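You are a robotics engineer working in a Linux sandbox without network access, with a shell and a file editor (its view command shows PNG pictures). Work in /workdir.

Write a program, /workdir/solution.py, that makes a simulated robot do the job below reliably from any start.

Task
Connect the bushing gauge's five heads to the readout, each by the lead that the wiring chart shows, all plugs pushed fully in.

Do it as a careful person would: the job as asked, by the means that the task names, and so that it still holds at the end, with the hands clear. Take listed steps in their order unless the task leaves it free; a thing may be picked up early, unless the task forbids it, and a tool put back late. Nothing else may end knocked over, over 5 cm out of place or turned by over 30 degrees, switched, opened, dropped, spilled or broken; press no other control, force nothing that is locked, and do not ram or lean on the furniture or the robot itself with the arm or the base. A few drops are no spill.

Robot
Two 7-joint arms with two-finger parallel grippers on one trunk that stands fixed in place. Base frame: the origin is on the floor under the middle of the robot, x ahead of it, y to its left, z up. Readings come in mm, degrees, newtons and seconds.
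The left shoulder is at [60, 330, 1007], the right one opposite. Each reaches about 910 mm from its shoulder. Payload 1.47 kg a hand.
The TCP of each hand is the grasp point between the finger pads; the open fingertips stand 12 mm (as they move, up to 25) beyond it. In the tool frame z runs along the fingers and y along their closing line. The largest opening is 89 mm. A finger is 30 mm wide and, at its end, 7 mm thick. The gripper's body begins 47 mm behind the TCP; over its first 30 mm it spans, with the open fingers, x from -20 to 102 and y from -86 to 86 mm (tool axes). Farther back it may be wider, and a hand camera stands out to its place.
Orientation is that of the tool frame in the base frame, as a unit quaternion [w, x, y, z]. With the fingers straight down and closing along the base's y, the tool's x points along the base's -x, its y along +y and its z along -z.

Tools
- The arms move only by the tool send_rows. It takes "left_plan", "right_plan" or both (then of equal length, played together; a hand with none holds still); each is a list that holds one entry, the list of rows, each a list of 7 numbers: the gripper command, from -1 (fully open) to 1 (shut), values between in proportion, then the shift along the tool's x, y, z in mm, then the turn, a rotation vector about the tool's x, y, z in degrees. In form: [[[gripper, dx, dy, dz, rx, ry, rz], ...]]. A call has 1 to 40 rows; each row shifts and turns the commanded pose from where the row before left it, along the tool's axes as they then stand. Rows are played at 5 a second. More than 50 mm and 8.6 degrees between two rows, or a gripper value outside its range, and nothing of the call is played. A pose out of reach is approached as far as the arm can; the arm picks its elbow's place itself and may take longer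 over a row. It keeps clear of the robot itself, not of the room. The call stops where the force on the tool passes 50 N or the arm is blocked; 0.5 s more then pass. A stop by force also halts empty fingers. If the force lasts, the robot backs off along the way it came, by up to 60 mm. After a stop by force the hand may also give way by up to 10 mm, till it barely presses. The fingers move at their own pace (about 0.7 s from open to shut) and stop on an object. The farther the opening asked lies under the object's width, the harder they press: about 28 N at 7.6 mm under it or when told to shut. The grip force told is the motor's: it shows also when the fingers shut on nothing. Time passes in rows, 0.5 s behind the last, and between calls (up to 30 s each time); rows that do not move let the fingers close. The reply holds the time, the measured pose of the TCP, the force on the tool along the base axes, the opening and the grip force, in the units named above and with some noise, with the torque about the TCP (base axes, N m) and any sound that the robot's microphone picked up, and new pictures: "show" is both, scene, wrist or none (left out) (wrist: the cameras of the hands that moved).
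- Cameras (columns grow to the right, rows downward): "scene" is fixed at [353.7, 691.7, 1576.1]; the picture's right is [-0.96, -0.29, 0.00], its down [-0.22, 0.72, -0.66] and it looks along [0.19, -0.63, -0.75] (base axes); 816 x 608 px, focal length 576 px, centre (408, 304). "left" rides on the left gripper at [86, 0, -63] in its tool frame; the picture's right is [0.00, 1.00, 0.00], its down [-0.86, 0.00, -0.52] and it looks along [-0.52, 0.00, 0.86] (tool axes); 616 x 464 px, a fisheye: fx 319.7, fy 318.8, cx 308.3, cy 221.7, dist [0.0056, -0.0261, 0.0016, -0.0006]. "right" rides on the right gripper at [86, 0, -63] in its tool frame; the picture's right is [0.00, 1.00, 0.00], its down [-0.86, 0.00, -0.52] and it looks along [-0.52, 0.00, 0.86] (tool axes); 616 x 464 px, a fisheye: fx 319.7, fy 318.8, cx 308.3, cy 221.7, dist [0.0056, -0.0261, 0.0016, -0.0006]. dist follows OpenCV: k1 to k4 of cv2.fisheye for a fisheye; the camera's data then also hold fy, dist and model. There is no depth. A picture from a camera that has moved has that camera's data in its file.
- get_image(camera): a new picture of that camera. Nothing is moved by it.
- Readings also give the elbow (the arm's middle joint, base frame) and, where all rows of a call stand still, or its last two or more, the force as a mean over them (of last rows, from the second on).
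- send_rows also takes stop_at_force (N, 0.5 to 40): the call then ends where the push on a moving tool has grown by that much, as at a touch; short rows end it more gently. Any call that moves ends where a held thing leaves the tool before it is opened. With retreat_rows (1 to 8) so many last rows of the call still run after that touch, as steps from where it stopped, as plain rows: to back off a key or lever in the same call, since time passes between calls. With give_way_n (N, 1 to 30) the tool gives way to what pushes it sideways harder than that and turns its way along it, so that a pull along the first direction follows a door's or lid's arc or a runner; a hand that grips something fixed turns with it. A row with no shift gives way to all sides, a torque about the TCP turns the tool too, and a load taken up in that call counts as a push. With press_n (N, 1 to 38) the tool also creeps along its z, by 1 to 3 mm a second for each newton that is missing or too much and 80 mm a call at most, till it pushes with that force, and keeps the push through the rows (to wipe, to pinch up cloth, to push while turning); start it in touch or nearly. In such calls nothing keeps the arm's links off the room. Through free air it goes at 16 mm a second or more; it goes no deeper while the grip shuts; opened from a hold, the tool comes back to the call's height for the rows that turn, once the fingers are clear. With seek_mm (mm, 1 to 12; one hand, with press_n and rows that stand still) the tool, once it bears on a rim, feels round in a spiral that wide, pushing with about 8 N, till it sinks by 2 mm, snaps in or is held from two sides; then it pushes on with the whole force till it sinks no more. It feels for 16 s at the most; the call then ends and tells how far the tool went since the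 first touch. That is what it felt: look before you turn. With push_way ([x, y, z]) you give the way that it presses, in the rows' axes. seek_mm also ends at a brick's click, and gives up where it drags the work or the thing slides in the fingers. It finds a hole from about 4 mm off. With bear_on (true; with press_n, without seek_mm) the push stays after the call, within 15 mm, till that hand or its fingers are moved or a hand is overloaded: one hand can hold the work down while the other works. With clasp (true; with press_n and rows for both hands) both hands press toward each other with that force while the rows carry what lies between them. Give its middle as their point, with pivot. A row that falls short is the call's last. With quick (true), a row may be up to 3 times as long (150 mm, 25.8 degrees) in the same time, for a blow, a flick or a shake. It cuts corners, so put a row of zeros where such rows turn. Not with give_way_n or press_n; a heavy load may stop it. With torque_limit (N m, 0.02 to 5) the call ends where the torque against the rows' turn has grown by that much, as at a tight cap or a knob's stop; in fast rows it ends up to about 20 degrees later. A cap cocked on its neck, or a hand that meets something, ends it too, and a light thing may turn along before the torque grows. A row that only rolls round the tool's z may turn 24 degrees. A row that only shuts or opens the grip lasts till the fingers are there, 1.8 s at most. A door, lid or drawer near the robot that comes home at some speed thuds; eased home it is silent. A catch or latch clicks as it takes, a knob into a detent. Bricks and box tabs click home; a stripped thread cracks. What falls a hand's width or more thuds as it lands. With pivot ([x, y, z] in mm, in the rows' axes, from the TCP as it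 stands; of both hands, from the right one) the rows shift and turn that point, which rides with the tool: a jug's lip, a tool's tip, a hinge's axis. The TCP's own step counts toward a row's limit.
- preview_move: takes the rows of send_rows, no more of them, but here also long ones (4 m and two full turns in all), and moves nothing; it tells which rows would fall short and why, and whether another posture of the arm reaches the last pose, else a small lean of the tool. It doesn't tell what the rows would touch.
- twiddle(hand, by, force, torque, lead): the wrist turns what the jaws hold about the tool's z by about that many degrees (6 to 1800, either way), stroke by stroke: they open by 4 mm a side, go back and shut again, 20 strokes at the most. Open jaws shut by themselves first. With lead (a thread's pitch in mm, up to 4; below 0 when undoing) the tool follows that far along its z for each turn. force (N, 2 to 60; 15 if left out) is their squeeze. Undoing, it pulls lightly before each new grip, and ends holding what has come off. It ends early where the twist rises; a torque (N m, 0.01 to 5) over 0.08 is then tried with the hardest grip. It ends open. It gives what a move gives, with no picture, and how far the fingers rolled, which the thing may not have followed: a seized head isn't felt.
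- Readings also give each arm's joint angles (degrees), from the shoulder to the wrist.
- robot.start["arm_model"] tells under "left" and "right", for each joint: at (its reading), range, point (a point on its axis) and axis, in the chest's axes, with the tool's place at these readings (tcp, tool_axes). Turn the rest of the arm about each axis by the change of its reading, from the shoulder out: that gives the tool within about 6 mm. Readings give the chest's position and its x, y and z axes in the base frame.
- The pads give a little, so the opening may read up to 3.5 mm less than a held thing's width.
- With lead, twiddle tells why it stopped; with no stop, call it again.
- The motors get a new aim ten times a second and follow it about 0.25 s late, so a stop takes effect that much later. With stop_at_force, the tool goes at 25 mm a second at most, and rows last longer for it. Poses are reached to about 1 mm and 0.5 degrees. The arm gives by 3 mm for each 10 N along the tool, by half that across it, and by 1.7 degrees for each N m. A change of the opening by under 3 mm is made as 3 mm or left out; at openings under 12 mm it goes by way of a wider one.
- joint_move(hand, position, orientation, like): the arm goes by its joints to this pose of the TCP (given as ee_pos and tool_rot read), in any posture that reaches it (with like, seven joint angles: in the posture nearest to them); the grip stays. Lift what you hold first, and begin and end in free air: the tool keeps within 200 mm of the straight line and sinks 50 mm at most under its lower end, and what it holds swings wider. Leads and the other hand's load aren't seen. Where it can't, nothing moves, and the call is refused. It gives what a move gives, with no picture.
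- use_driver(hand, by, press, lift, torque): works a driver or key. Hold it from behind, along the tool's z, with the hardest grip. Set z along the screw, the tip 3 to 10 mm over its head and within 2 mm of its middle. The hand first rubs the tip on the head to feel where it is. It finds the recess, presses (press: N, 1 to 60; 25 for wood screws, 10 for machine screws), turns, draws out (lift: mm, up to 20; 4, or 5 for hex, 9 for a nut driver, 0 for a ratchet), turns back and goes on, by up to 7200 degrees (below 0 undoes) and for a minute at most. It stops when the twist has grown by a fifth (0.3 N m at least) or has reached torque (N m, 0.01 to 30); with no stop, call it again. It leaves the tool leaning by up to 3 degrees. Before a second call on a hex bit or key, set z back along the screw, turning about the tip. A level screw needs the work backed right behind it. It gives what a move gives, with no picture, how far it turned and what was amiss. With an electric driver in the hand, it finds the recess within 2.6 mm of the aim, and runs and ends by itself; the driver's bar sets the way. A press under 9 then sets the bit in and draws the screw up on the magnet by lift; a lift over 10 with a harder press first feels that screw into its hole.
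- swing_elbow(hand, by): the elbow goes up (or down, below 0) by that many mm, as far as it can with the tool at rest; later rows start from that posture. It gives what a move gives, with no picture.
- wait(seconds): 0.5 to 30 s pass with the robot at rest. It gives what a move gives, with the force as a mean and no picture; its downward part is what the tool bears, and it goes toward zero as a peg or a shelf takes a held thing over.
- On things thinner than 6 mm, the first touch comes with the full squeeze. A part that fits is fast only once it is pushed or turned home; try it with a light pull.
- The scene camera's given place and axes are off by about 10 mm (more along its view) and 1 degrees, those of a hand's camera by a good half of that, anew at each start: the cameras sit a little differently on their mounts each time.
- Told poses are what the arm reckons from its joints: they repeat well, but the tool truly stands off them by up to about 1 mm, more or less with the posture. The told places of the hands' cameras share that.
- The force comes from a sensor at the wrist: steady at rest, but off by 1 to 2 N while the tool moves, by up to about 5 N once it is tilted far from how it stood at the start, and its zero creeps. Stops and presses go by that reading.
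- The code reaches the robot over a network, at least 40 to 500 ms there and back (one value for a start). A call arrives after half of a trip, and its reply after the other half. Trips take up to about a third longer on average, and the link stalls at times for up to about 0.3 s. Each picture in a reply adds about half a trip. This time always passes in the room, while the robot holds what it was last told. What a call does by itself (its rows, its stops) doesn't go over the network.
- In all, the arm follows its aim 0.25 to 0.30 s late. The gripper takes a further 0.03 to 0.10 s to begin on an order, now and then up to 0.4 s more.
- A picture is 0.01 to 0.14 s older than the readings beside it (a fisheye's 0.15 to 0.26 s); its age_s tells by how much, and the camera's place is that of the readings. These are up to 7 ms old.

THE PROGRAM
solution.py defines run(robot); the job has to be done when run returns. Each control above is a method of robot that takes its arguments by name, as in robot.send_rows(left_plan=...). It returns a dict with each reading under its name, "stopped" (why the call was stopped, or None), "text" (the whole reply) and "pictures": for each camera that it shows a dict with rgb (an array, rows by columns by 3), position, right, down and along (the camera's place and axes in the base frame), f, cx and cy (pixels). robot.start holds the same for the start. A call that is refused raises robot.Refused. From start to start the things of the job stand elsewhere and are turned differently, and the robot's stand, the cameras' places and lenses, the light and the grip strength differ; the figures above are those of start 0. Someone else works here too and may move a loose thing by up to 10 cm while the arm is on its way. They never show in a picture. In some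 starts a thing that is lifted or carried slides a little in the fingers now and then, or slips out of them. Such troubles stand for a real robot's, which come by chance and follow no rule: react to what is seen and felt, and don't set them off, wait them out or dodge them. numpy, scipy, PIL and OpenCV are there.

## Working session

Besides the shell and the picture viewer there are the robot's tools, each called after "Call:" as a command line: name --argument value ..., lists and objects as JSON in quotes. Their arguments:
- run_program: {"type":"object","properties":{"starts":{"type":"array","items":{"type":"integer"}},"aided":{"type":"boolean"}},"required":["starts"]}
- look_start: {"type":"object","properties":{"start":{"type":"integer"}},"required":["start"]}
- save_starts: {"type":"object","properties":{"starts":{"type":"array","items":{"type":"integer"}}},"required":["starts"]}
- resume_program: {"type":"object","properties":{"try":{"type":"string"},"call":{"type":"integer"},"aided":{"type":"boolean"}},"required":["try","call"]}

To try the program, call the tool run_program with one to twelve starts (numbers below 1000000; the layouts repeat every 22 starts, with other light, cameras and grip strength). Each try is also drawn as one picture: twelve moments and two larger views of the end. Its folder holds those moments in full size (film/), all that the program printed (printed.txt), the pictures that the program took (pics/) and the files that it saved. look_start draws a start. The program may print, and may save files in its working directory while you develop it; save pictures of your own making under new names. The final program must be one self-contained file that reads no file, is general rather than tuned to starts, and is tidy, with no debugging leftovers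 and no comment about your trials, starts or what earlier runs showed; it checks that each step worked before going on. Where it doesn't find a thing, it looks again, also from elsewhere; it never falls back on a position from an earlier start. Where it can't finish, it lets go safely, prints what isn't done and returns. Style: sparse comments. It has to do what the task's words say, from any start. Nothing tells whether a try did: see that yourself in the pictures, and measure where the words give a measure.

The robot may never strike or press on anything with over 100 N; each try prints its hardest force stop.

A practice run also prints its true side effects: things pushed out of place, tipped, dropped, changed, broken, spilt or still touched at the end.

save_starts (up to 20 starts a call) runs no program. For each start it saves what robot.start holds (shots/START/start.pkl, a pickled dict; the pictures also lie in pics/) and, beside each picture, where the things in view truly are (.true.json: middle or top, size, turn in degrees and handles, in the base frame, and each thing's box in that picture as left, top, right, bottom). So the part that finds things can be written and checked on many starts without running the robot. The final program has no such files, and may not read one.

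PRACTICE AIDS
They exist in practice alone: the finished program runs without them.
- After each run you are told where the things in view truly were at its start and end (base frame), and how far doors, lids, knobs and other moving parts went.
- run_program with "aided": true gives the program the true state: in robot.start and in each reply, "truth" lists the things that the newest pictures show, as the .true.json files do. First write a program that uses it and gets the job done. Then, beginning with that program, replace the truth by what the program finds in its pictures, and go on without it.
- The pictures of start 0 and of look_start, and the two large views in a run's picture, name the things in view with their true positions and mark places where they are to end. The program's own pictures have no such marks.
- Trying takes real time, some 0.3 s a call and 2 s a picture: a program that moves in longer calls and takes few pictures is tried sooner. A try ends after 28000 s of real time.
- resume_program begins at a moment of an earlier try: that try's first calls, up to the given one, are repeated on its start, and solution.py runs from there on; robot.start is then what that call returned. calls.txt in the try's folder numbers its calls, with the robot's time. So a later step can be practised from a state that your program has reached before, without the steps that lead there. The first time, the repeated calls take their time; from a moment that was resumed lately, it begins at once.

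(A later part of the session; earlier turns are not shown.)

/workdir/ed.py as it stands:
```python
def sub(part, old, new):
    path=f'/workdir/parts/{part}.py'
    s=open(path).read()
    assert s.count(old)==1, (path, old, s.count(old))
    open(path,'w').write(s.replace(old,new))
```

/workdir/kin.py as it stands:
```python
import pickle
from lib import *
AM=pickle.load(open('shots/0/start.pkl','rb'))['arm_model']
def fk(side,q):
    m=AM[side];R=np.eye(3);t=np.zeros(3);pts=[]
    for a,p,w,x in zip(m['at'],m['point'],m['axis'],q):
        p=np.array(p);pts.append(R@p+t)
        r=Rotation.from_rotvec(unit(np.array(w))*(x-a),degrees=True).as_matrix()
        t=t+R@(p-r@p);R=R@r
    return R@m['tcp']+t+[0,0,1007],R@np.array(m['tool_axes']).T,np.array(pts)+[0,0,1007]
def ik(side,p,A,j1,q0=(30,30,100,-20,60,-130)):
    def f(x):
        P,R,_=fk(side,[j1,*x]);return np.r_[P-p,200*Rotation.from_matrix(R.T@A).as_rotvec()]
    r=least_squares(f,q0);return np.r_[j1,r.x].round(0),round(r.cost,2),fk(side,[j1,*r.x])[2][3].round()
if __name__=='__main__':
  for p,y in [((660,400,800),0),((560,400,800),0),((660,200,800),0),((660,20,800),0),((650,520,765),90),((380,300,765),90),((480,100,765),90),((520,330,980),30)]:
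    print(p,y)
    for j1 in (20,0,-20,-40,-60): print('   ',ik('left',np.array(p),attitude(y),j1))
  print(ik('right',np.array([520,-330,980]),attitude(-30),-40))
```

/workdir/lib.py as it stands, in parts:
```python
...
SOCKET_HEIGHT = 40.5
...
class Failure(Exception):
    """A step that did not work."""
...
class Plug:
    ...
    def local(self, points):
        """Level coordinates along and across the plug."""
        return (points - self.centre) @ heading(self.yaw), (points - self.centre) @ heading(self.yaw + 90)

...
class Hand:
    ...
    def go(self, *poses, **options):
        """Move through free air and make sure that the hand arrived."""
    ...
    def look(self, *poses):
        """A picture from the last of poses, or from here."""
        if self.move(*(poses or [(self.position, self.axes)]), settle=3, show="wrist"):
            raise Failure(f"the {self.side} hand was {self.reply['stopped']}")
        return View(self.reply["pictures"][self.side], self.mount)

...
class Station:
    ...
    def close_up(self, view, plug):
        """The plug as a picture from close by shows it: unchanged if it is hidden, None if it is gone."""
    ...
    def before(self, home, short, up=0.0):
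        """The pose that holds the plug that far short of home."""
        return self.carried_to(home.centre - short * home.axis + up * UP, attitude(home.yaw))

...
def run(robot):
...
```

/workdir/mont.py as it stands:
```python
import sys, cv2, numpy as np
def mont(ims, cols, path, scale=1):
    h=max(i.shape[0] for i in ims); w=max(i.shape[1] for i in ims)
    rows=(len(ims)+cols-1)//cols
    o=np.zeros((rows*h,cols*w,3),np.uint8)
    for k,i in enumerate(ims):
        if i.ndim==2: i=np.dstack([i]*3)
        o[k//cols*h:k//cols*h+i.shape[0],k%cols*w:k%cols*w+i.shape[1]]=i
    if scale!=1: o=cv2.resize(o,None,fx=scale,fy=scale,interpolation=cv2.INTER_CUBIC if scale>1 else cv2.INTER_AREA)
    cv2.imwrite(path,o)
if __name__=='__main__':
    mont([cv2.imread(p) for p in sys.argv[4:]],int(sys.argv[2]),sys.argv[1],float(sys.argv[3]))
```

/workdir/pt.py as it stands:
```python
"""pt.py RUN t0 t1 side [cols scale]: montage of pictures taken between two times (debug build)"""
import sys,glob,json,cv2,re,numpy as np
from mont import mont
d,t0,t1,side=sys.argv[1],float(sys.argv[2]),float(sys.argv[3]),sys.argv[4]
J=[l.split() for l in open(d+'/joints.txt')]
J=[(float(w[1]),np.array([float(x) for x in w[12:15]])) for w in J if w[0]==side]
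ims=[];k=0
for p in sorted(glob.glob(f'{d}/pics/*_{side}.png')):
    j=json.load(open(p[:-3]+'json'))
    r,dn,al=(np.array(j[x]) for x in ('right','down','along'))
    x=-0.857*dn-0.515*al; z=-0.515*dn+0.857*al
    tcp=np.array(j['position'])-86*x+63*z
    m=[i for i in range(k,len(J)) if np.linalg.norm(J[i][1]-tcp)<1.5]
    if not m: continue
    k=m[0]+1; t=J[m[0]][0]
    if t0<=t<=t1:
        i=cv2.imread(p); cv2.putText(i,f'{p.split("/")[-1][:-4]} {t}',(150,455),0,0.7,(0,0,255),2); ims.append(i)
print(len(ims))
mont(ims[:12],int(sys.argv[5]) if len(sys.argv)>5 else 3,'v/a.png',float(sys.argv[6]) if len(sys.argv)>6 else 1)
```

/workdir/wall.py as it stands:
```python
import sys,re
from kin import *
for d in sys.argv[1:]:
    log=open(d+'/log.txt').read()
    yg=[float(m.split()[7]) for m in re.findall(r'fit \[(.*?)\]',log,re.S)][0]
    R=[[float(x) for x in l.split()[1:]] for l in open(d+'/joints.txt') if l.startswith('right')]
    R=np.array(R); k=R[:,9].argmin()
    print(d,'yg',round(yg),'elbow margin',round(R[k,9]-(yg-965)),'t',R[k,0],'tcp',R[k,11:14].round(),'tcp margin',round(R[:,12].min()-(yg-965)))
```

Call:
run_program --starts '[53,54,55,56,57,58,59,60,62,63]'

```text
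start 53: the program ran to its end; ended at 635 s after 267 calls; force stops 0; side effects: none; picture: runs/028_start53/film.png
truly, at the start (base frame, mm): yellow lead middle [444.0, 15.0, 743.0]; yellow plug middle [510.0, 302.0, 746.0], turned 170.0 degrees; yellow plug middle [381.0, -273.0, 746.0], turned -12.0 degrees; red lead middle [415.0, 168.0, 743.0]; red plug middle [432.0, 463.0, 746.0], turned 11.0 degrees; red plug middle [398.0, -126.0, 746.0], turned 0.0 degrees; blue lead middle [539.0, 165.0, 743.0]; blue plug middle [563.0, 459.0, 746.0], turned -4.0 degrees; blue plug middle [513.0, -129.0, 746.0], turned 175.0 degrees; white lead middle [482.0, 99.0, 743.0]; white plug middle [491.0, 393.0, 746.0], turned 177.0 degrees; white plug middle [475.0, -195.0, 746.0], turned -1.0 degrees; green lead middle [538.0, -19.0, 743.0]; green plug middle [561.0, 275.0, 746.0], turned 175.0 degrees; green plug middle [517.0, -313.0, 746.0], turned -4.0 degrees; master bushing middle [678.0, 260.0, 831.0], turned -90.0 degrees
truly, at the end (base frame, mm): yellow lead middle [456.0, 147.0, 757.0]; yellow plug middle [575.0, 350.0, 780.0], turned -87.0 degrees; yellow plug middle [575.0, -15.0, 780.0], turned 158.0 degrees; red lead middle [460.0, 101.0, 759.0]; red plug middle [575.0, 305.0, 780.0], turned -83.0 degrees; red plug middle [575.0, -105.0, 780.0], turned -95.0 degrees; blue lead middle [488.0, 126.0, 759.0]; blue plug middle [575.0, 260.0, 780.0], turned -89.0 degrees; blue plug middle [575.0, 30.0, 780.0], turned -91.0 degrees; white lead middle [463.0, 58.0, 754.0]; white plug middle [575.0, 215.0, 780.0], turned -41.0 degrees; white plug middle [575.0, -150.0, 780.0], turned -92.0 degrees; green lead middle [435.0, 35.0, 754.0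]; green plug middle [575.0, 170.0, 780.0], turned 84.0 degrees; green plug middle [575.0, -60.0, 780.0], turned -92.0 degrees; master bushing middle [678.0, 260.0, 831.0], turned -90.0 degrees
All five leads are connected.

start 54: the program ran to its end; ended at 565 s after 254 calls; force stops 0; side effects: none; picture: runs/028_start54/film.png
truly, at the start (base frame, mm): yellow lead middle [472.0, -199.0, 743.0]; yellow plug middle [484.0, 96.0, 746.0], turned 175.0 degrees; yellow plug middle [461.0, -493.0, 746.0], turned 8.0 degrees; red lead middle [434.0, -53.0, 743.0]; red plug middle [426.0, 242.0, 746.0], turned 19.0 degrees; red plug middle [442.0, -348.0, 746.0], turned 5.0 degrees; blue lead middle [571.0, -141.0, 744.0]; blue plug middle [603.0, 152.0, 746.0], turned 175.0 degrees; blue plug middle [553.0, -435.0, 746.0], turned 3.0 degrees; white lead middle [542.0, -6.0, 743.0]; white plug middle [563.0, 286.0, 746.0], turned 175.0 degrees; white plug middle [512.0, -297.0, 746.0], turned -4.0 degrees; green lead middle [539.0, -33.0, 743.0]; green plug middle [474.0, 252.0, 746.0], turned -170.0 degrees; green plug middle [608.0, -317.0, 746.0], turned 19.0 degrees; master bushing middle [728.0, 110.0, 831.0], turned -90.0 degrees
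truly, at the end (base frame, mm): yellow lead middle [503.0, 4.0, 755.0]; yellow plug middle [625.0, 200.0, 780.0], turned -80.0 degrees; yellow plug middle [625.0, -165.0, 780.0], turned -90.0 degrees; red lead middle [511.0, -52.0, 758.0]; red plug middle [625.0, 155.0, 780.0], turned -85.0 degrees; red plug middle [625.0, -255.0, 780.0], turned -95.0 degrees; blue lead middle [480.0, -25.0, 757.0]; blue plug middle [625.0, 110.0, 780.0], turned 84.0 degrees; blue plug middle [625.0, -120.0, 780.0], turned -94.0 degrees; white lead middle [515.0, -91.0, 755.0]; white plug middle [625.0, 65.0, 780.0], turned -84.0 degrees; white plug middle [625.0, -300.0, 780.0], turned -91.0 degrees; green lead middle [502.0, -72.0, 756.0]; green plug middle [625.0, 20.0, 780.0], turned 85.0 degrees; green plug middle [625.0, -210.0, 780.0], turned -94.0 degrees; master bushing middle [728.0, 110.0, 831.0], turned -90.0 degrees
All five leads are connected.

start 55: the program ran to its end; ended at 609 s after 264 calls; force stops 0; side effects: none; picture: runs/028_start55/film.png
truly, at the start (base frame, mm): yellow lead middle [526.0, 65.0, 743.0]; yellow plug middle [551.0, 359.0, 746.0], turned 173.0 degrees; yellow plug middle [501.0, -229.0, 746.0], turned 0.0 degrees; red lead middle [428.0, 214.0, 743.0]; red plug middle [436.0, 509.0, 746.0], turned 65.0 degrees; red plug middle [420.0, -80.0, 746.0], turned 0.0 degrees; blue lead middle [599.0, 161.0, 743.0]; blue plug middle [604.0, 456.0, 746.0], turned 0.0 degrees; blue plug middle [593.0, -134.0, 746.0], turned 178.0 degrees; white lead middle [481.0, 64.0, 743.0]; white plug middle [507.0, 357.0, 746.0], turned 175.0 degrees; white plug middle [457.0, -230.0, 746.0], turned -4.0 degrees; green lead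 middle [507.0, 161.0, 743.0]; green plug middle [538.0, 454.0, 746.0], turned 174.0 degrees; green plug middle [477.0, -133.0, 746.0], turned -5.0 degrees
truly, at the end (base frame, mm): yellow lead middle [505.0, 204.0, 755.0]; yellow plug middle [625.0, 400.0, 780.0], turned -48.0 degrees; yellow plug middle [625.0, 35.0, 780.0], turned -97.0 degrees; red lead middle [511.0, 151.0, 764.0]; red plug middle [625.0, 355.0, 780.0], turned 51.0 degrees; red plug middle [625.0, -55.0, 780.0], turned -98.0 degrees; blue lead middle [486.0, 223.0, 756.0]; blue plug middle [625.0, 310.0, 780.0], turned -87.0 degrees; blue plug middle [625.0, 80.0, 780.0], turned -133.0 degrees; white lead middle [500.0, 79.0, 757.0]; white plug middle [625.0, 265.0, 780.0], turned 54.0 degrees; white plug middle [625.0, -100.0, 780.0], turned -94.0 degrees; green lead middle [484.0, 111.0, 756.0]; green plug middle [625.0, 220.0, 780.0], turned 87.0 degrees; green plug middle [625.0, -10.0, 780.0], turned -95.0 degrees; master bushing middle [728.0, 310.0, 831.0], turned -90.0 degrees
All five leads are connected.

start 56: the program ran to its end; ended at 620 s after 273 calls; force stops 0; side effects: none; picture: runs/028_start56/film.png
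truly, at the start (base frame, mm): yellow lead middle [640.0, -157.0, 743.0]; yellow plug middle [594.0, 134.0, 746.0], turned -173.0 degrees; yellow plug middle [688.0, -447.0, 746.0], turned 14.0 degrees; red lead middle [503.0, 23.0, 743.0]; red plug middle [529.0, 317.0, 746.0], turned 143.0 degrees; red plug middle [478.0, -270.0, 746.0], turned -3.0 degrees; blue lead middle [646.0, -63.0, 743.0]; blue plug middle [640.0, 232.0, 746.0], turned 2.0 degrees; blue plug middle [650.0, -358.0, 746.0], turned -177.0 degrees; white lead middle [583.0, -25.0, 743.0]; white plug middle [590.0, 270.0, 746.0], turned 178.0 degrees; white plug middle [578.0, -320.0, 746.0], turned -1.0 degrees; green lead middle [527.0, -127.0, 743.0]; green plug middle [530.0, 168.0, 746.0], turned 179.0 degrees; green plug middle [526.0, -422.0, 746.0], turned 0.0 degrees
truly, at the end (base frame, mm): yellow lead middle [560.0, -6.0, 757.0]; yellow plug middle [675.0, 200.0, 780.0], turned -90.0 degrees; yellow plug middle [675.0, -165.0, 780.0], turned 91.0 degrees; red lead middle [561.0, -49.0, 764.0]; red plug middle [675.0, 155.0, 780.0], turned -89.0 degrees; red plug middle [675.0, -255.0, 780.0], turned -96.0 degrees; blue lead middle [588.0, -45.0, 757.0]; blue plug middle [675.0, 110.0, 780.0], turned -89.0 degrees; blue plug middle [675.0, -120.0, 780.0], turned -91.0 degrees; white lead middle [555.0, -108.0, 755.0]; white plug middle [675.0, 65.0, 780.0], turned 88.0 degrees; white plug middle [675.0, -300.0, 780.0], turned -92.0 degrees; green lead middle [532.0, -101.0, 755.0]; green plug middle [675.0, 20.0, 780.0], turned 87.0 degrees; green plug middle [675.0, -210.0, 780.0], turned -93.0 degrees; master bushing middle [778.0, 110.0, 831.0], turned -90.0 degrees
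All five leads are connected.

start 57: the program ran to its end; ended at 597 s after 262 calls; force stops 0; side effects: none; picture: runs/028_start57/film.png
truly, at the start (base frame, mm): yellow lead middle [603.0, -36.0, 743.0]; yellow plug middle [609.0, 259.0, 746.0], turned -179.0 degrees; yellow plug middle [596.0, -330.0, 746.0], turned -1.0 degrees; red lead middle [494.0, 121.0, 743.0]; red plug middle [516.0, 415.0, 746.0], turned 63.0 degrees; red plug middle [473.0, -173.0, 746.0], turned -2.0 degrees; blue lead middle [648.0, 87.0, 743.0]; blue plug middle [681.0, 380.0, 746.0], turned -6.0 degrees; blue plug middle [614.0, -206.0, 746.0], turned 173.0 degrees; white lead middle [584.0, 120.0, 743.0]; white plug middle [601.0, 413.0, 746.0], turned 175.0 degrees; white plug middle [573.0, -172.0, 746.0], turned 6.0 degrees; green lead middle [553.0, 10.0, 744.0]; green plug middle [573.0, 301.0, 746.0], turned 3.0 degrees; green plug middle [547.0, -277.0, 746.0], turned -164.0 degrees
truly, at the end (base frame, mm): yellow lead middle [555.0, 100.0, 757.0]; yellow plug middle [675.0, 300.0, 780.0], turned -85.0 degrees; yellow plug middle [675.0, -65.0, 780.0], turned -109.0 degrees; red lead middle [561.0, 48.0, 763.0]; red plug middle [675.0, 255.0, 780.0], turned -89.0 degrees; red plug middle [675.0, -155.0, 780.0], turned -94.0 degrees; blue lead middle [569.0, 91.0, 760.0]; blue plug middle [675.0, 210.0, 780.0], turned -90.0 degrees; blue plug middle [675.0, -20.0, 780.0], turned -98.0 degrees; white lead middle [552.0, -2.0, 756.0]; white plug middle [675.0, 165.0, 780.0], turned 80.0 degrees; white plug middle [675.0, -200.0, 780.0], turned -92.0 degrees; green lead middle [531.0, 2.0, 756.0]; green plug middle [675.0, 120.0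, 780.0], turned -77.0 degrees; green plug middle [675.0, -110.0, 780.0], turned -91.0 degrees; master bushing middle [778.0, 210.0, 831.0], turned -90.0 degrees
All five leads are connected.

start 58: the program ran to its end; ended at 612 s after 272 calls; force stops 0; side effects: none; picture: runs/028_start58/film.png
truly, at the start (base frame, mm): yellow lead middle [533.0, -111.0, 743.0]; yellow plug middle [556.0, 183.0, 746.0], turned 174.0 degrees; yellow plug middle [511.0, -405.0, 746.0], turned 0.0 degrees; red lead middle [435.0, 14.0, 743.0]; red plug middle [425.0, 309.0, 746.0], turned 150.0 degrees; red plug middle [446.0, -281.0, 746.0], turned 4.0 degrees; blue lead middle [574.0, -32.0, 743.0]; blue plug middle [563.0, 262.0, 746.0], turned 2.0 degrees; blue plug middle [583.0, -327.0, 746.0], turned -179.0 degrees; white lead middle [608.0, 102.0, 743.0]; white plug middle [612.0, 397.0, 746.0], turned 179.0 degrees; white plug middle [606.0, -192.0, 746.0], turned 0.0 degrees; green lead middle [471.0, -70.0, 743.0]; green plug middle [483.0, 224.0, 746.0], turned 177.0 degrees; green plug middle [460.0, -365.0, 746.0], turned -2.0 degrees
truly, at the end (base frame, mm): yellow lead middle [515.0, 39.0, 756.0]; yellow plug middle [625.0, 250.0, 780.0], turned -89.0 degrees; yellow plug middle [625.0, -115.0, 780.0], turned 99.0 degrees; red lead middle [509.0, -4.0, 761.0]; red plug middle [625.0, 205.0, 780.0], turned -86.0 degrees; red plug middle [625.0, -205.0, 780.0], turned -106.0 degrees; blue lead middle [505.0, 41.0, 756.0]; blue plug middle [625.0, 160.0, 780.0], turned -83.0 degrees; blue plug middle [625.0, -70.0, 780.0], turned -91.0 degrees; white lead middle [508.0, -40.0, 758.0]; white plug middle [625.0, 115.0, 780.0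], turned 89.0 degrees; white plug middle [625.0, -250.0, 780.0], turned -91.0 degrees; green lead middle [481.0, -44.0, 758.0]; green plug middle [625.0, 70.0, 780.0], turned 85.0 degrees; green plug middle [625.0, -160.0, 780.0], turned 93.0 degrees; master bushing middle [728.0, 160.0, 831.0], turned -90.0 degrees
Trying again: the white plug did not snap in.
All five leads are connected.

start 59: the program ran to its end; ended at 601 s after 273 calls; force stops 0; side effects: none; picture: runs/028_start59/film.png
truly, at the start (base frame, mm): yellow lead middle [619.0, -74.0, 743.0]; yellow plug middle [649.0, 219.0, 746.0], turned -1.0 degrees; yellow plug middle [577.0, -366.0, 746.0], turned 172.0 degrees; red lead middle [555.0, 79.0, 743.0]; red plug middle [558.0, 372.0, 746.0], turned -3.0 degrees; red plug middle [545.0, -213.0, 746.0], turned 178.0 degrees; blue lead middle [662.0, 43.0, 743.0]; blue plug middle [662.0, 338.0, 746.0], turned 0.0 degrees; blue plug middle [659.0, -252.0, 746.0], turned 179.0 degrees; white lead middle [607.0, -94.0, 743.0]; white plug middle [625.0, 198.0, 746.0], turned 168.0 degrees; white plug middle [644.0, -385.0, 746.0], turned 10.0 degrees; green lead middle [554.0, 4.0, 743.0]; green plug middle [526.0, 295.0, 746.0], turned -176.0 degrees; green plug middle [575.0, -289.0, 746.0], turned 5.0 degrees; master bushing middle [778.0, 160.0, 831.0], turned -90.0 degrees
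truly, at the end (base frame, mm): yellow lead middle [584.0, 30.0, 754.0]; yellow plug middle [675.0, 250.0, 780.0], turned 90.0 degrees; yellow plug middle [675.0, -115.0, 780.0], turned -83.0 degrees; red lead middle [563.0, -1.0, 755.0]; red plug middle [675.0, 205.0, 780.0], turned -79.0 degrees; red plug middle [675.0, -205.0, 780.0], turned -93.0 degrees; blue lead middle [568.0, 40.0, 763.0]; blue plug middle [675.0, 160.0, 780.0], turned -90.0 degrees; blue plug middle [675.0, -70.0, 780.0], turned 96.0 degrees; white lead middle [566.0, -84.0, 757.0]; white plug middle [675.0, 115.0, 780.0], turned 94.0 degrees; white plug middle [675.0, -250.0, 780.0], turned -91.0 degrees; green lead middle [531.0, -37.0, 756.0]; green plug middle [675.0, 70.0, 780.0], turned 87.0 degrees; green plug middle [675.0, -160.0, 780.0], turned -93.0 degrees; master bushing middle [778.0, 160.0, 831.0], turned -90.0 degrees
All five leads are connected.

start 60: the program ran to its end; ended at 626 s after 265 calls; force stops 0; side effects: none; picture: runs/028_start60/film.png
truly, at the start (base frame, mm): yellow lead middle [655.0, 129.0, 743.0]; yellow plug middle [700.0, 419.0, 746.0], turned 166.0 degrees; yellow plug middle [611.0, -161.0, 746.0], turned -2.0 degrees; red lead middle [535.0, -12.0, 743.0]; red plug middle [484.0, 269.0, 746.0], turned -9.0 degrees; red plug middle [602.0, -294.0, 746.0], turned 19.0 degrees; blue lead middle [660.0, 69.0, 744.0]; blue plug middle [649.0, 363.0, 746.0], turned -5.0 degrees; blue plug middle [665.0, -224.0, 746.0], turned -179.0 degrees; white lead middle [515.0, -49.0, 744.0]; white plug middle [563.0, 239.0, 746.0], turned 177.0 degrees; white plug middle [501.0, -337.0, 746.0], turned -1.0 degrees; green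 lead middle [520.0, -38.0, 743.0]; green plug middle [519.0, 252.0, 746.0], turned 174.0 degrees; green plug middle [539.0, -331.0, 746.0], turned -4.0 degrees; master bushing middle [778.0, 210.0, 831.0], turned -90.0 degrees
truly, at the end (base frame, mm): yellow lead middle [552.0, 125.0, 754.0]; yellow plug middle [675.0, 300.0, 780.0], turned -86.0 degrees; yellow plug middle [675.0, -65.0, 780.0], turned 115.0 degrees; red lead middle [567.0, 39.0, 756.0]; red plug middle [675.0, 255.0, 780.0], turned -88.0 degrees; red plug middle [675.0, -155.0, 780.0], turned -91.0 degrees; blue lead middle [607.0, 85.0, 757.0]; blue plug middle [675.0, 210.0, 780.0], turned -90.0 degrees; blue plug middle [675.0, -20.0, 780.0], turned 100.0 degrees; white lead middle [552.0, -4.0, 757.0]; white plug middle [675.0, 165.0, 780.0], turned -87.0 degrees; white plug middle [675.0, -200.0, 780.0], turned 100.0 degrees; green lead middle [531.0, 9.0, 755.0]; green plug middle [675.0, 120.0, 780.0], turned 87.0 degrees; green plug middle [675.0, -110.0, 780.0], turned -92.0 degrees; master bushing middle [778.0, 210.0, 831.0], turned -90.0 degrees
All five leads are connected.

start 62: the program ran to its end; ended at 612 s after 267 calls; force stops 0; side effects: none; picture: runs/028_start62/film.png
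truly, at the start (base frame, mm): yellow lead middle [586.0, -64.0, 743.0]; yellow plug middle [598.0, 229.0, 746.0], turned 156.0 degrees; yellow plug middle [582.0, -357.0, 746.0], turned -170.0 degrees; red lead middle [485.0, -86.0, 743.0]; red plug middle [483.0, 208.0, 746.0], turned 67.0 degrees; red plug middle [487.0, -381.0, 746.0], turned 2.0 degrees; blue lead middle [611.0, -155.0, 743.0]; blue plug middle [653.0, 136.0, 746.0], turned -1.0 degrees; blue plug middle [563.0, -445.0, 746.0], turned 178.0 degrees; white lead middle [599.0, 60.0, 744.0]; white plug middle [675.0, 341.0, 746.0], turned 172.0 degrees; white plug middle [544.0, -221.0, 746.0], turned 5.0 degrees; green lead middle [550.0, -43.0, 743.0]; green plug middle [537.0, 251.0, 746.0], turned -178.0 degrees; green plug middle [563.0, -337.0, 746.0], turned 2.0 degrees
truly, at the end (base frame, mm): yellow lead middle [556.0, 0.0, 757.0]; yellow plug middle [675.0, 200.0, 780.0], turned -92.0 degrees; yellow plug middle [675.0, -165.0, 780.0], turned 90.0 degrees; red lead middle [561.0, -50.0, 766.0]; red plug middle [675.0, 155.0, 780.0], turned 89.0 degrees; red plug middle [675.0, -255.0, 780.0], turned -88.0 degrees; blue lead middle [552.0, -37.0, 759.0]; blue plug middle [675.0, 110.0, 780.0], turned -91.0 degrees; blue plug middle [675.0, -120.0, 780.0], turned -88.0 degrees; white lead middle [552.0, -100.0, 758.0]; white plug middle [675.0, 65.0, 780.0], turned 88.0 degrees; white plug middle [675.0, -300.0, 780.0], turned -92.0 degrees; green lead middle [536.0, -99.0, 755.0]; green plug middle [675.0, 20.0, 780.0], turned 93.0 degrees; green plug middle [675.0, -210.0, 780.0], turned -86.0 degrees; master bushing middle [778.0, 110.0, 831.0], turned -90.0 degrees
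All five leads are connected.

start 63: the program ran to its end; ended at 622 s after 245 calls; force stops 0; side effects: none; picture: runs/028_start63/film.png
truly, at the start (base frame, mm): yellow lead middle [501.0, -16.0, 743.0]; yellow plug middle [507.0, 278.0, 746.0], turned 177.0 degrees; yellow plug middle [495.0, -311.0, 746.0], turned 3.0 degrees; red lead middle [373.0, -2.0, 743.0]; red plug middle [373.0, 293.0, 746.0], turned 67.0 degrees; red plug middle [373.0, -297.0, 746.0], turned 2.0 degrees; blue lead middle [535.0, 68.0, 743.0]; blue plug middle [508.0, 362.0, 746.0], turned 6.0 degrees; blue plug middle [559.0, -225.0, 746.0], turned -176.0 degrees; white lead middle [452.0, 103.0, 743.0]; white plug middle [438.0, 397.0, 746.0], turned -176.0 degrees; white plug middle [465.0, -192.0, 746.0], turned 3.0 degrees; green lead middle [419.0, 2.0, 743.0]; green plug middle [405.0, 296.0, 746.0], turned -168.0 degrees; green plug middle [410.0, -293.0, 746.0], turned -2.0 degrees; master bushing middle [678.0, 210.0, 831.0], turned -90.0 degrees
truly, at the end (base frame, mm): yellow lead middle [451.0, 111.0, 754.0]; yellow plug middle [575.0, 300.0, 780.0], turned -58.0 degrees; yellow plug middle [575.0, -65.0, 780.0], turned 71.0 degrees; red lead middle [461.0, 48.0, 760.0]; red plug middle [575.0, 255.0, 780.0], turned -1.0 degrees; red plug middle [575.0, -155.0, 780.0], turned -97.0 degrees; blue lead middle [431.0, 81.0, 754.0]; blue plug middle [575.0, 210.0, 780.0], turned -87.0 degrees; blue plug middle [575.0, -20.0, 780.0], turned -91.0 degrees; white lead middle [451.0, -12.0, 756.0]; white plug middle [575.0, 165.0, 780.0], turned 88.0 degrees; white plug middle [575.0, -200.0, 780.0], turned -95.0 degrees; green lead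 middle [431.0, 12.0, 758.0]; green plug middle [575.0, 120.0, 780.0], turned 88.0 degrees; green plug middle [575.0, -110.0, 780.0], turned 98.0 degrees; master bushing middle [678.0, 210.0, 831.0], turned -90.0 degrees
All five leads are connected.
```

```bash
cd /workdir && cat > odd.py <<'E'
import subprocess,sys,re
for d in sys.argv[1:]:
    out=subprocess.run(['python','check.py',d],capture_output=True,text=True).stdout.split('\n')
    for l in out[1:]:
        ft=[float(x) for x in re.findall(r' ft(\S+)',l)]
        ins=[x for x in re.findall(r' i:\w(\S+)',l)]
        if re.search(r'FAILED|STOPPED|seek|push30|push again|JOINT|MISSING|tug',l) or any(not 4.5<f<12.5 for f in ft) or any(x=='None' or abs(float(x))>1.6 for x in ins):
            print(d[5:],l[:230])
E
python odd.py runs/028_*; grep -l blocked runs/028*/log.txt; python wall.py runs/028* | awk '{print $6}' | sort -n | head -2; awk '/== (gauge|readout) white/{p=1} p&&/standoff/{c++} p' runs/028_start58/log.txt | grep -B22 -A2 "did not snap" | cut -c1-120
```

```text
028_start58 r-white 218.9 (602,-284,246) c3.2 o-16 l20.0 r0.0 regrip [close None] ft17.0 [seek 4.2 [ 0.4 -6.8] False None] push30 8.4False [FAILED the white plug did not snap in]
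221
238
      grip 244.7 22.0 21.9 0.3 [-0.1 -0.1 -0.2]
      mv r 246.2 [ 556.5 -228.4  769.9] [0. 0. 0.] [-0.1 -0.3 -0.3] 21.9 -46.2  
    close None
      mv r 247.7 [ 556.2 -237.1  771.3] [-0.3 -0.2  0.3] [ 0.1  0.  -0.3] 21.9 -47.6  
      mv r 250.3 [ 556.2 -237.1  761.3] [-0.  -0.2  4. ] [0.  0.1 0.2] 21.9 -47.1 stopped in row 10 (right hand): the fo
      mv r 251.1 [ 556.2 -237.3  765.8] [ 0.1  0.  -0.5] [0.1 0.1 0.2] 21.9 -47.1  
      grip 252.6 0 12.9 27.7 [ 0.2 -0.1  0. ]
    grip short 0.0 12.9 [ 0.2 -0.1  0. ]
      mv r 257.0 [ 593.1 -248.7  811.7] [-0.3 -0.3 -0.3] [ 0.1  0.4 -0.4] 12.9 -138.7  
      mv r 258.4 [ 600.1 -248.7  799.7] [-1.6 -0.3 -1. ] [-3.7 -0.7 -1.2] 12.9 -138.3  
      mv r 259.9 [ 598.5 -249.   798.7] [0.  0.  0.1] [-3.8 -0.8 -1.1] 12.9 -138.3  
    standoff [-7.6 -0.  18.9]
      mv r 261.2 [ 620.6 -248.7  799.7] [-20.9  -0.3  -0.8] [ 2.5 -0.2 -2.6] 12.9 -138.1 stopped in row 4 (right hand): 
    first touch 17.0 [-0.3 -0.8]
      mv r 263.4 [ 614.3 -249.   798.9] [-13.2   0.   -0.1] [ 1.5 -0.7 -3.4] 12.9 -138.2 stopped in row 8 (right hand): 
    push 12 1.4 [-0.3 -0.9] [ 1.5 -0.7 -3.4] False
    seek 4.2 [ 0.4 -6.8] False None
      mv r 283.4 [ 622.4 -248.4  792.9] [-17.1   0.3  -0.5] [-0.8 -1.2 -1. ] 12.9 -138.2 stopped in row 11 (right hand):
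    push 22 5.3 [ 0.6 -7.3] [-0.8 -1.2 -1. ] False
      mv r 287.8 [ 626.8 -248.2  792.4] [-17.7  -0.3  -5. ] [ 1.5 -0.6 -1.3] 12.9 -139.3 stopped in row 19 (right hand):
    push 30 8.4 [  0.2 -12.3] [ 1.5 -0.6 -1.3] False
      mv r 290.2 [ 587.1 -248.4  787.4] [-0.3  0.5 -0.3] [ 0.2 -0.3 -0.4] 12.9 -137.8  
   FAILED the white plug did not snap in
      mv r 296.6 [ 556.2 -237.5  773.7] [ 0.3 -0.  -0.2] [ 0.  -0.3 -0.1] 12.9 -49.8  
      mv r 299.3 [ 556.5 -237.5  759.5] [ 0.3 -0.7  8.2] [-0.2 -0.4  1.2] 12.9 -49.5 stopped in row 10 (right hand): the
```

```bash
cd /workdir && python pt.py runs/028_start58 218 262 right 4 0.75; grep -l "close None" runs/02[478]*/log.txt runs/01[89]*/log.txt runs/020*/log.txt
```

```text
4
runs/028_start58/log.txt
runs/018_start6/log.txt
runs/019_start14/log.txt
runs/019_start28/log.txt
```

View /workdir/v/a.png

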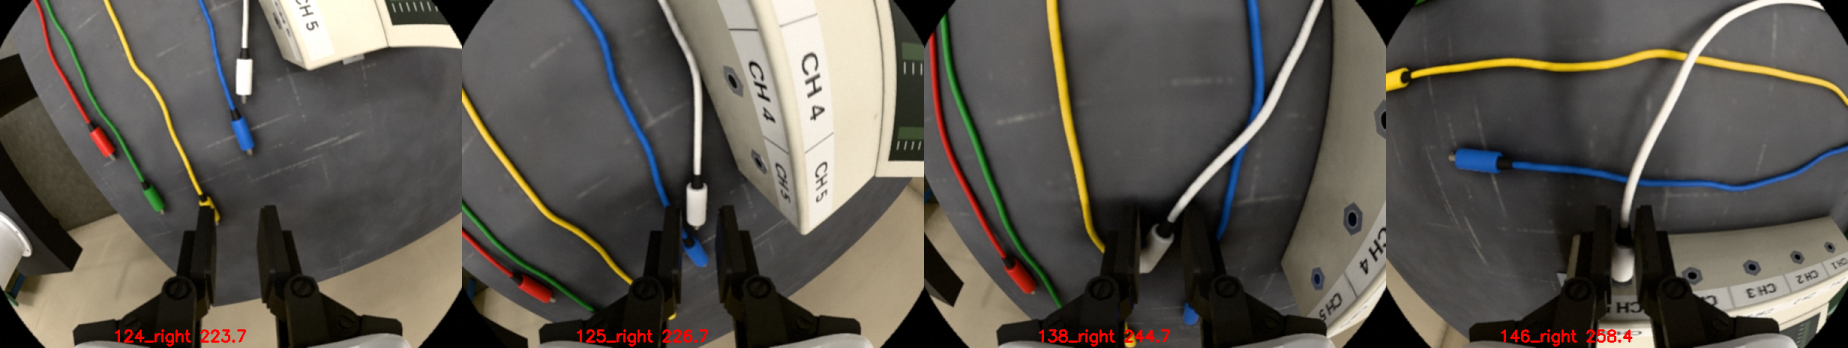

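```bash
cd /workdir && python - <<'E'
from ed import sub
sub('p5', '''        along, _ = spot.local((self.close_up(self.hand.look(), spot) or spot).centre)
''', '''        seen = self.close_up(self.hand.look(), spot)
        if seen is None:
            raise Failure(f"the {spot.colour} plug did not stay where it was laid")
        along, _ = spot.local(seen.centre)
''')
sub('p5', '''                self.before(home, pin + 25, self.CARRY_HEIGHT - SOCKET_HEIGHT),
                self.before(home, pin + 14, 12), step=20)
        hand.go(self.before(home, pin + 7), step=10, settle=2)
''', '''                self.before(home, pin + 27, self.CARRY_HEIGHT - SOCKET_HEIGHT),
                self.before(home, pin + 18, 12), step=20)
        hand.go(self.before(home, pin + 12), step=10, settle=2)
''')
E
./mk
```

```text
(no output)
```

Call:
run_program --starts '[64,65,68,80,83,72,77,76]'

```text
start 64: the program ran to its end; ended at 643 s after 246 calls; force stops 0; side effects: none; picture: runs/029_start64/film.png
truly, at the start (base frame, mm): yellow lead middle [576.0, -56.0, 743.0]; yellow plug middle [534.0, 234.0, 746.0], turned 0.0 degrees; yellow plug middle [617.0, -348.0, 746.0], turned -171.0 degrees; red lead middle [442.0, 57.0, 743.0]; red plug middle [447.0, 352.0, 746.0], turned 66.0 degrees; red plug middle [438.0, -237.0, 746.0], turned 1.0 degrees; blue lead middle [558.0, -117.0, 744.0]; blue plug middle [625.0, 168.0, 746.0], turned -20.0 degrees; blue plug middle [521.0, -408.0, 746.0], turned 173.0 degrees; white lead middle [505.0, 76.0, 743.0]; white plug middle [492.0, 370.0, 746.0], turned -178.0 degrees; white plug middle [520.0, -219.0, 746.0], turned 3.0 degrees; green lead middle [578.0, 52.0, 744.0]; green plug middle [594.0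, 337.0, 746.0], turned 174.0 degrees; green plug middle [558.0, -226.0, 747.0], turned 11.0 degrees; master bushing middle [728.0, 160.0, 831.0], turned -90.0 degrees
truly, at the end (base frame, mm): yellow lead middle [519.0, 38.0, 757.0]; yellow plug middle [625.0, 250.0, 780.0], turned -90.0 degrees; yellow plug middle [625.0, -115.0, 780.0], turned 91.0 degrees; red lead middle [513.0, 1.0, 762.0]; red plug middle [625.0, 205.0, 780.0], turned -91.0 degrees; red plug middle [625.0, -205.0, 780.0], turned 93.0 degrees; blue lead middle [481.0, 25.0, 759.0]; blue plug middle [625.0, 160.0, 780.0], turned -89.0 degrees; blue plug middle [625.0, -70.0, 780.0], turned -92.0 degrees; white lead middle [512.0, -39.0, 756.0]; white plug middle [625.0, 115.0, 780.0], turned -91.0 degrees; white plug middle [625.0, -250.0, 780.0], turned -93.0 degrees; green lead middle [519.0, 15.0, 756.0]; green plug middle [625.0, 70.0, 780.0], turned -91.0 degrees; green plug middle [625.0, -160.0, 780.0], turned 92.0 degrees; master bushing middle [728.0, 160.0, 831.0], turned -90.0 degrees
All five leads are connected.

start 65: the program ran to its end; ended at 528 s after 244 calls; force stops 0; side effects: none; picture: runs/029_start65/film.png
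truly, at the start (base frame, mm): yellow lead middle [551.0, 14.0, 744.0]; yellow plug middle [576.0, 306.0, 746.0], turned -3.0 degrees; yellow plug middle [524.0, -279.0, 746.0], turned -178.0 degrees; red lead middle [474.0, 69.0, 743.0]; red plug middle [474.0, 364.0, 746.0], turned 67.0 degrees; red plug middle [474.0, -226.0, 746.0], turned 2.0 degrees; blue lead middle [630.0, 84.0, 743.0]; blue plug middle [640.0, 378.0, 746.0], turned -2.0 degrees; blue plug middle [618.0, -211.0, 746.0], turned 177.0 degrees; white lead middle [563.0, 152.0, 743.0]; white plug middle [554.0, 446.0, 746.0], turned -178.0 degrees; white plug middle [609.0, -138.0, 746.0], turned 16.0 degrees; green lead middle [527.0, 82.0, 743.0]; green plug middle [506.0, 375.0, 746.0], turned -175.0 degrees; green plug middle [556.0, -210.0, 746.0], turned 13.0 degrees
truly, at the end (base frame, mm): yellow lead middle [554.0, 150.0, 756.0]; yellow plug middle [675.0, 350.0, 780.0], turned 86.0 degrees; yellow plug middle [675.0, -15.0, 780.0], turned 95.0 degrees; red lead middle [561.0, 101.0, 765.0]; red plug middle [675.0, 305.0, 780.0], turned 88.0 degrees; red plug middle [675.0, -105.0, 780.0], turned 101.0 degrees; blue lead middle [531.0, 163.0, 756.0]; blue plug middle [675.0, 260.0, 780.0], turned -87.0 degrees; blue plug middle [675.0, 30.0, 780.0], turned -91.0 degrees; white lead middle [551.0, 48.0, 757.0]; white plug middle [675.0, 215.0, 780.0], turned 87.0 degrees; white plug middle [675.0, -150.0, 780.0], turned -93.0 degrees; green lead middle [546.0, 47.0, 757.0]; green plug middle [675.0, 170.0, 780.0], turned 88.0 degrees; green plug middle [675.0, -60.0, 780.0], turned -92.0 degrees; master bushing middle [778.0, 260.0, 831.0], turned -90.0 degrees
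All five leads are connected.

start 68: the program ran to its end; ended at 603 s after 272 calls; force stops 0; side effects: none; picture: runs/029_start68/film.png
truly, at the start (base frame, mm): yellow lead middle [616.0, -65.0, 743.0]; yellow plug middle [615.0, 230.0, 746.0], turned 178.0 degrees; yellow plug middle [618.0, -360.0, 746.0], turned 6.0 degrees; red lead middle [482.0, -114.0, 743.0]; red plug middle [432.0, 175.0, 746.0], turned 10.0 degrees; red plug middle [531.0, -404.0, 746.0], turned 110.0 degrees; blue lead middle [569.0, -70.0, 743.0]; blue plug middle [588.0, 223.0, 746.0], turned -11.0 degrees; blue plug middle [568.0, -365.0, 746.0], turned 180.0 degrees; white lead middle [545.0, 23.0, 743.0]; white plug middle [573.0, 316.0, 746.0], turned 172.0 degrees; white plug middle [543.0, -269.0, 746.0], turned 8.0 degrees; green lead middle [452.0, -65.0, 743.0]; green plug middle [492.0, 227.0, 746.0], turned 174.0 degrees; green plug middle [426.0, -358.0, 746.0], turned -5.0 degrees
truly, at the end (base frame, mm): yellow lead middle [506.0, 0.0, 755.0]; yellow plug middle [625.0, 200.0, 780.0], turned -86.0 degrees; yellow plug middle [625.0, -165.0, 780.0], turned -128.0 degrees; red lead middle [513.0, -49.0, 759.0]; red plug middle [625.0, 155.0, 780.0], turned 67.0 degrees; red plug middle [625.0, -255.0, 780.0], turned -93.0 degrees; blue lead middle [507.0, -43.0, 756.0]; blue plug middle [625.0, 110.0, 780.0], turned -39.0 degrees; blue plug middle [625.0, -120.0, 780.0], turned -91.0 degrees; white lead middle [521.0, -85.0, 755.0]; white plug middle [625.0, 65.0, 780.0], turned 80.0 degrees; white plug middle [625.0, -300.0, 780.0], turned -90.0 degrees; green lead middle [481.0, -89.0, 756.0]; green plug middle [625.0,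 20.0, 780.0], turned 85.0 degrees; green plug middle [625.0, -210.0, 780.0], turned 91.0 degrees; master bushing middle [728.0, 110.0, 831.0], turned -90.0 degrees
All five leads are connected.

start 80: the program ran to its end; ended at 800 s after 293 calls; force stops 0; side effects: none; picture: runs/029_start80/film.png
truly, at the start (base frame, mm): yellow lead middle [533.0, -111.0, 743.0]; yellow plug middle [556.0, 182.0, 746.0], turned 174.0 degrees; yellow plug middle [511.0, -405.0, 746.0], turned 0.0 degrees; red lead middle [435.0, 14.0, 743.0]; red plug middle [425.0, 308.0, 746.0], turned 150.0 degrees; red plug middle [445.0, -281.0, 746.0], turned 4.0 degrees; blue lead middle [574.0, -33.0, 743.0]; blue plug middle [563.0, 262.0, 746.0], turned 2.0 degrees; blue plug middle [583.0, -327.0, 746.0], turned -179.0 degrees; white lead middle [608.0, 102.0, 743.0]; white plug middle [612.0, 397.0, 746.0], turned 179.0 degrees; white plug middle [606.0, -192.0, 746.0], turned 0.0 degrees; green lead middle [471.0, -70.0, 743.0]; green plug middle [483.0, 224.0, 746.0], turned 177.0 degrees; green plug middle [460.0, -365.0, 746.0], turned -2.0 degrees; master bushing middle [728.0, 160.0, 831.0], turned -90.0 degrees
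truly, at the end (base frame, mm): yellow lead middle [501.0, 67.0, 754.0]; yellow plug middle [625.0, 250.0, 780.0], turned 57.0 degrees; yellow plug middle [625.0, -115.0, 780.0], turned -94.0 degrees; red lead middle [512.0, 3.0, 756.0]; red plug middle [625.0, 205.0, 780.0], turned 85.0 degrees; red plug middle [624.0, -205.0, 779.0], turned 99.0 degrees; blue lead middle [553.0, -2.0, 753.0]; blue plug middle [625.0, 160.0, 780.0], turned 90.0 degrees; blue plug middle [625.0, -70.0, 780.0], turned 113.0 degrees; white lead middle [567.0, -48.0, 754.0]; white plug middle [625.0, 115.0, 780.0], turned 89.0 degrees; white plug middle [625.0, -250.0, 780.0], turned -91.0 degrees; green lead middle [481.0, -44.0, 756.0]; green plug middle [625.0, 70.0, 780.0], turned 88.0 degrees; green plug middle [625.0, -160.0, 780.0], turned 105.0 degrees; master bushing middle [728.0, 160.0, 831.0], turned -90.0 degrees
Trying again: the white plug did not stay where it was laid.
Trying again: the white plug did not stay where it was laid.
All five leads are connected.

start 83: the program ran to its end; ended at 647 s after 271 calls; force stops 0; side effects: none; picture: runs/029_start83/film.png
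truly, at the start (base frame, mm): yellow lead middle [633.0, -43.0, 743.0]; yellow plug middle [602.0, 251.0, 746.0], turned -176.0 degrees; yellow plug middle [666.0, -337.0, 746.0], turned 12.0 degrees; red lead middle [506.0, -34.0, 744.0]; red plug middle [492.0, 247.0, 746.0], turned -7.0 degrees; red plug middle [551.0, -316.0, 746.0], turned 177.0 degrees; blue lead middle [671.0, 129.0, 743.0]; blue plug middle [685.0, 423.0, 746.0], turned -1.0 degrees; blue plug middle [680.0, -165.0, 746.0], turned -173.0 degrees; white lead middle [563.0, 98.0, 744.0]; white plug middle [495.0, 369.0, 746.0], turned -155.0 degrees; white plug middle [567.0, -187.0, 746.0], turned 7.0 degrees; green lead middle [541.0, 24.0, 743.0]; green plug middle [557.0, 315.0, 746.0], turned 171.0 degrees; green plug middle [516.0, -267.0, 746.0], turned 0.0 degrees
truly, at the end (base frame, mm): yellow lead middle [553.0, 104.0, 756.0]; yellow plug middle [675.0, 300.0, 780.0], turned -89.0 degrees; yellow plug middle [675.0, -65.0, 780.0], turned -99.0 degrees; red lead middle [565.0, 33.0, 762.0]; red plug middle [675.0, 255.0, 780.0], turned -87.0 degrees; red plug middle [675.0, -155.0, 780.0], turned -91.0 degrees; blue lead middle [547.0, 136.0, 757.0]; blue plug middle [675.0, 210.0, 780.0], turned -90.0 degrees; blue plug middle [675.0, -20.0, 779.0], turned -90.0 degrees; white lead middle [553.0, 3.0, 760.0]; white plug middle [675.0, 165.0, 780.0], turned 90.0 degrees; white plug middle [675.0, -200.0, 780.0], turned 90.0 degrees; green lead middle [558.0, -24.0, 759.0]; green plug middle [675.0, 120.0, 780.0], turned 86.0 degrees; green plug middle [675.0, -110.0, 780.0], turned -92.0 degrees; master bushing middle [778.0, 210.0, 831.0], turned -90.0 degrees
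All five leads are connected.

start 72: the program ran to its end; ended at 634 s after 279 calls; force stops 0; side effects: none; picture: runs/029_start72/film.png
truly, at the start (base frame, mm): yellow lead middle [591.0, 50.0, 743.0]; yellow plug middle [579.0, 340.0, 746.0], turned -175.0 degrees; yellow plug middle [606.0, -241.0, 746.0], turned 12.0 degrees; red lead middle [552.0, 189.0, 743.0]; red plug middle [530.0, 482.0, 746.0], turned -176.0 degrees; red plug middle [577.0, -105.0, 746.0], turned 6.0 degrees; blue lead middle [668.0, -18.0, 743.0]; blue plug middle [609.0, 265.0, 746.0], turned 28.0 degrees; blue plug middle [688.0, -312.0, 746.0], turned -177.0 degrees; white lead middle [653.0, 226.0, 743.0]; white plug middle [653.0, 521.0, 746.0], turned 180.0 degrees; white plug middle [656.0, -69.0, 746.0], turned 1.0 degrees; green lead middle [595.0, 44.0, 744.0]; green plug middle [476.0, 308.0, 746.0], turned -145.0 degrees; green plug middle [651.0, -242.0, 746.0], turned 10.0 degrees
truly, at the end (base frame, mm): yellow lead middle [566.0, 139.0, 755.0]; yellow plug middle [675.0, 350.0, 780.0], turned 90.0 degrees; yellow plug middle [675.0, -15.0, 780.0], turned 88.0 degrees; red lead middle [561.0, 97.0, 757.0]; red plug middle [675.0, 305.0, 780.0], turned -77.0 degrees; red plug middle [675.0, -105.0, 780.0], turned -92.0 degrees; blue lead middle [545.0, 120.0, 761.0]; blue plug middle [675.0, 260.0, 780.0], turned -89.0 degrees; blue plug middle [675.0, 30.0, 780.0], turned -91.0 degrees; white lead middle [614.0, 69.0, 755.0]; white plug middle [675.0, 215.0, 780.0], turned 87.0 degrees; white plug middle [675.0, -150.0, 780.0], turned 87.0 degrees; green lead middle [550.0, 54.0, 758.0]; green plug middle [675.0, 170.0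, 780.0], turned 87.0 degrees; green plug middle [675.0, -60.0, 780.0], turned -92.0 degrees; master bushing middle [778.0, 260.0, 831.0], turned -90.0 degrees
Trying again: the white plug did not stay where it was laid.
All five leads are connected.

start 77: the program ran to its end; ended at 585 s after 263 calls; force stops 0; side effects: none; picture: runs/029_start77/film.png
truly, at the start (base frame, mm): yellow lead middle [526.0, 65.0, 743.0]; yellow plug middle [551.0, 359.0, 746.0], turned 173.0 degrees; yellow plug middle [501.0, -229.0, 746.0], turned 0.0 degrees; red lead middle [428.0, 214.0, 743.0]; red plug middle [436.0, 509.0, 746.0], turned 65.0 degrees; red plug middle [420.0, -80.0, 746.0], turned 0.0 degrees; blue lead middle [599.0, 161.0, 743.0]; blue plug middle [604.0, 456.0, 746.0], turned 0.0 degrees; blue plug middle [593.0, -134.0, 746.0], turned 178.0 degrees; white lead middle [481.0, 64.0, 743.0]; white plug middle [507.0, 357.0, 746.0], turned 175.0 degrees; white plug middle [457.0, -230.0, 746.0], turned -4.0 degrees; green lead middle [507.0, 161.0, 743.0]; green plug middle [538.0, 454.0, 746.0], turned 174.0 degrees; green plug middle [477.0, -133.0, 746.0], turned -5.0 degrees; master bushing middle [728.0, 310.0, 831.0], turned -90.0 degrees
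truly, at the end (base frame, mm): yellow lead middle [506.0, 200.0, 755.0]; yellow plug middle [625.0, 400.0, 780.0], turned -87.0 degrees; yellow plug middle [625.0, 35.0, 780.0], turned -78.0 degrees; red lead middle [511.0, 149.0, 764.0]; red plug middle [625.0, 355.0, 780.0], turned -88.0 degrees; red plug middle [625.0, -55.0, 780.0], turned 94.0 degrees; blue lead middle [487.0, 225.0, 756.0]; blue plug middle [625.0, 310.0, 780.0], turned -89.0 degrees; blue plug middle [625.0, 80.0, 780.0], turned 103.0 degrees; white lead middle [500.0, 83.0, 757.0]; white plug middle [625.0, 265.0, 780.0], turned 86.0 degrees; white plug middle [625.0, -100.0, 780.0], turned -92.0 degrees; green lead middle [485.0, 117.0, 756.0]; green plug middle [625.0, 220.0, 780.0], turned 88.0 degrees; green plug middle [625.0, -10.0, 780.0], turned -92.0 degrees; master bushing middle [728.0, 310.0, 831.0], turned -90.0 degrees
All five leads are connected.

start 76: the program ran to its end; ended at 650 s after 255 calls; force stops 0; side effects: none; picture: runs/029_start76/film.png
truly, at the start (base frame, mm): yellow lead middle [472.0, -199.0, 743.0]; yellow plug middle [484.0, 96.0, 746.0], turned 175.0 degrees; yellow plug middle [461.0, -493.0, 746.0], turned 8.0 degrees; red lead middle [434.0, -53.0, 743.0]; red plug middle [426.0, 242.0, 746.0], turned 19.0 degrees; red plug middle [442.0, -348.0, 746.0], turned 5.0 degrees; blue lead middle [571.0, -141.0, 744.0]; blue plug middle [603.0, 152.0, 746.0], turned 175.0 degrees; blue plug middle [553.0, -435.0, 746.0], turned 3.0 degrees; white lead middle [542.0, -6.0, 743.0]; white plug middle [563.0, 286.0, 746.0], turned 175.0 degrees; white plug middle [512.0, -297.0, 746.0], turned -4.0 degrees; green lead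 middle [539.0, -33.0, 743.0]; green plug middle [474.0, 252.0, 746.0], turned -170.0 degrees; green plug middle [608.0, -317.0, 746.0], turned 19.0 degrees; master bushing middle [728.0, 110.0, 831.0], turned -90.0 degrees
truly, at the end (base frame, mm): yellow lead middle [502.0, 8.0, 755.0]; yellow plug middle [625.0, 200.0, 780.0], turned -91.0 degrees; yellow plug middle [625.0, -165.0, 780.0], turned 86.0 degrees; red lead middle [512.0, -51.0, 759.0]; red plug middle [625.0, 155.0, 780.0], turned -82.0 degrees; red plug middle [625.0, -255.0, 780.0], turned -88.0 degrees; blue lead middle [547.0, -78.0, 760.0]; blue plug middle [625.0, 110.0, 780.0], turned -88.0 degrees; blue plug middle [625.0, -120.0, 780.0], turned -92.0 degrees; white lead middle [518.0, -91.0, 754.0]; white plug middle [625.0, 65.0, 780.0], turned -91.0 degrees; white plug middle [625.0, -300.0, 780.0], turned -90.0 degrees; green lead middle [559.0, -98.0, 757.0]; green plug middle [625.0, 20.0, 780.0], turned -91.0 degrees; green plug middle [625.0, -210.0, 780.0], turned 89.0 degrees; master bushing middle [728.0, 110.0, 831.0], turned -90.0 degrees
All five leads are connected.
```

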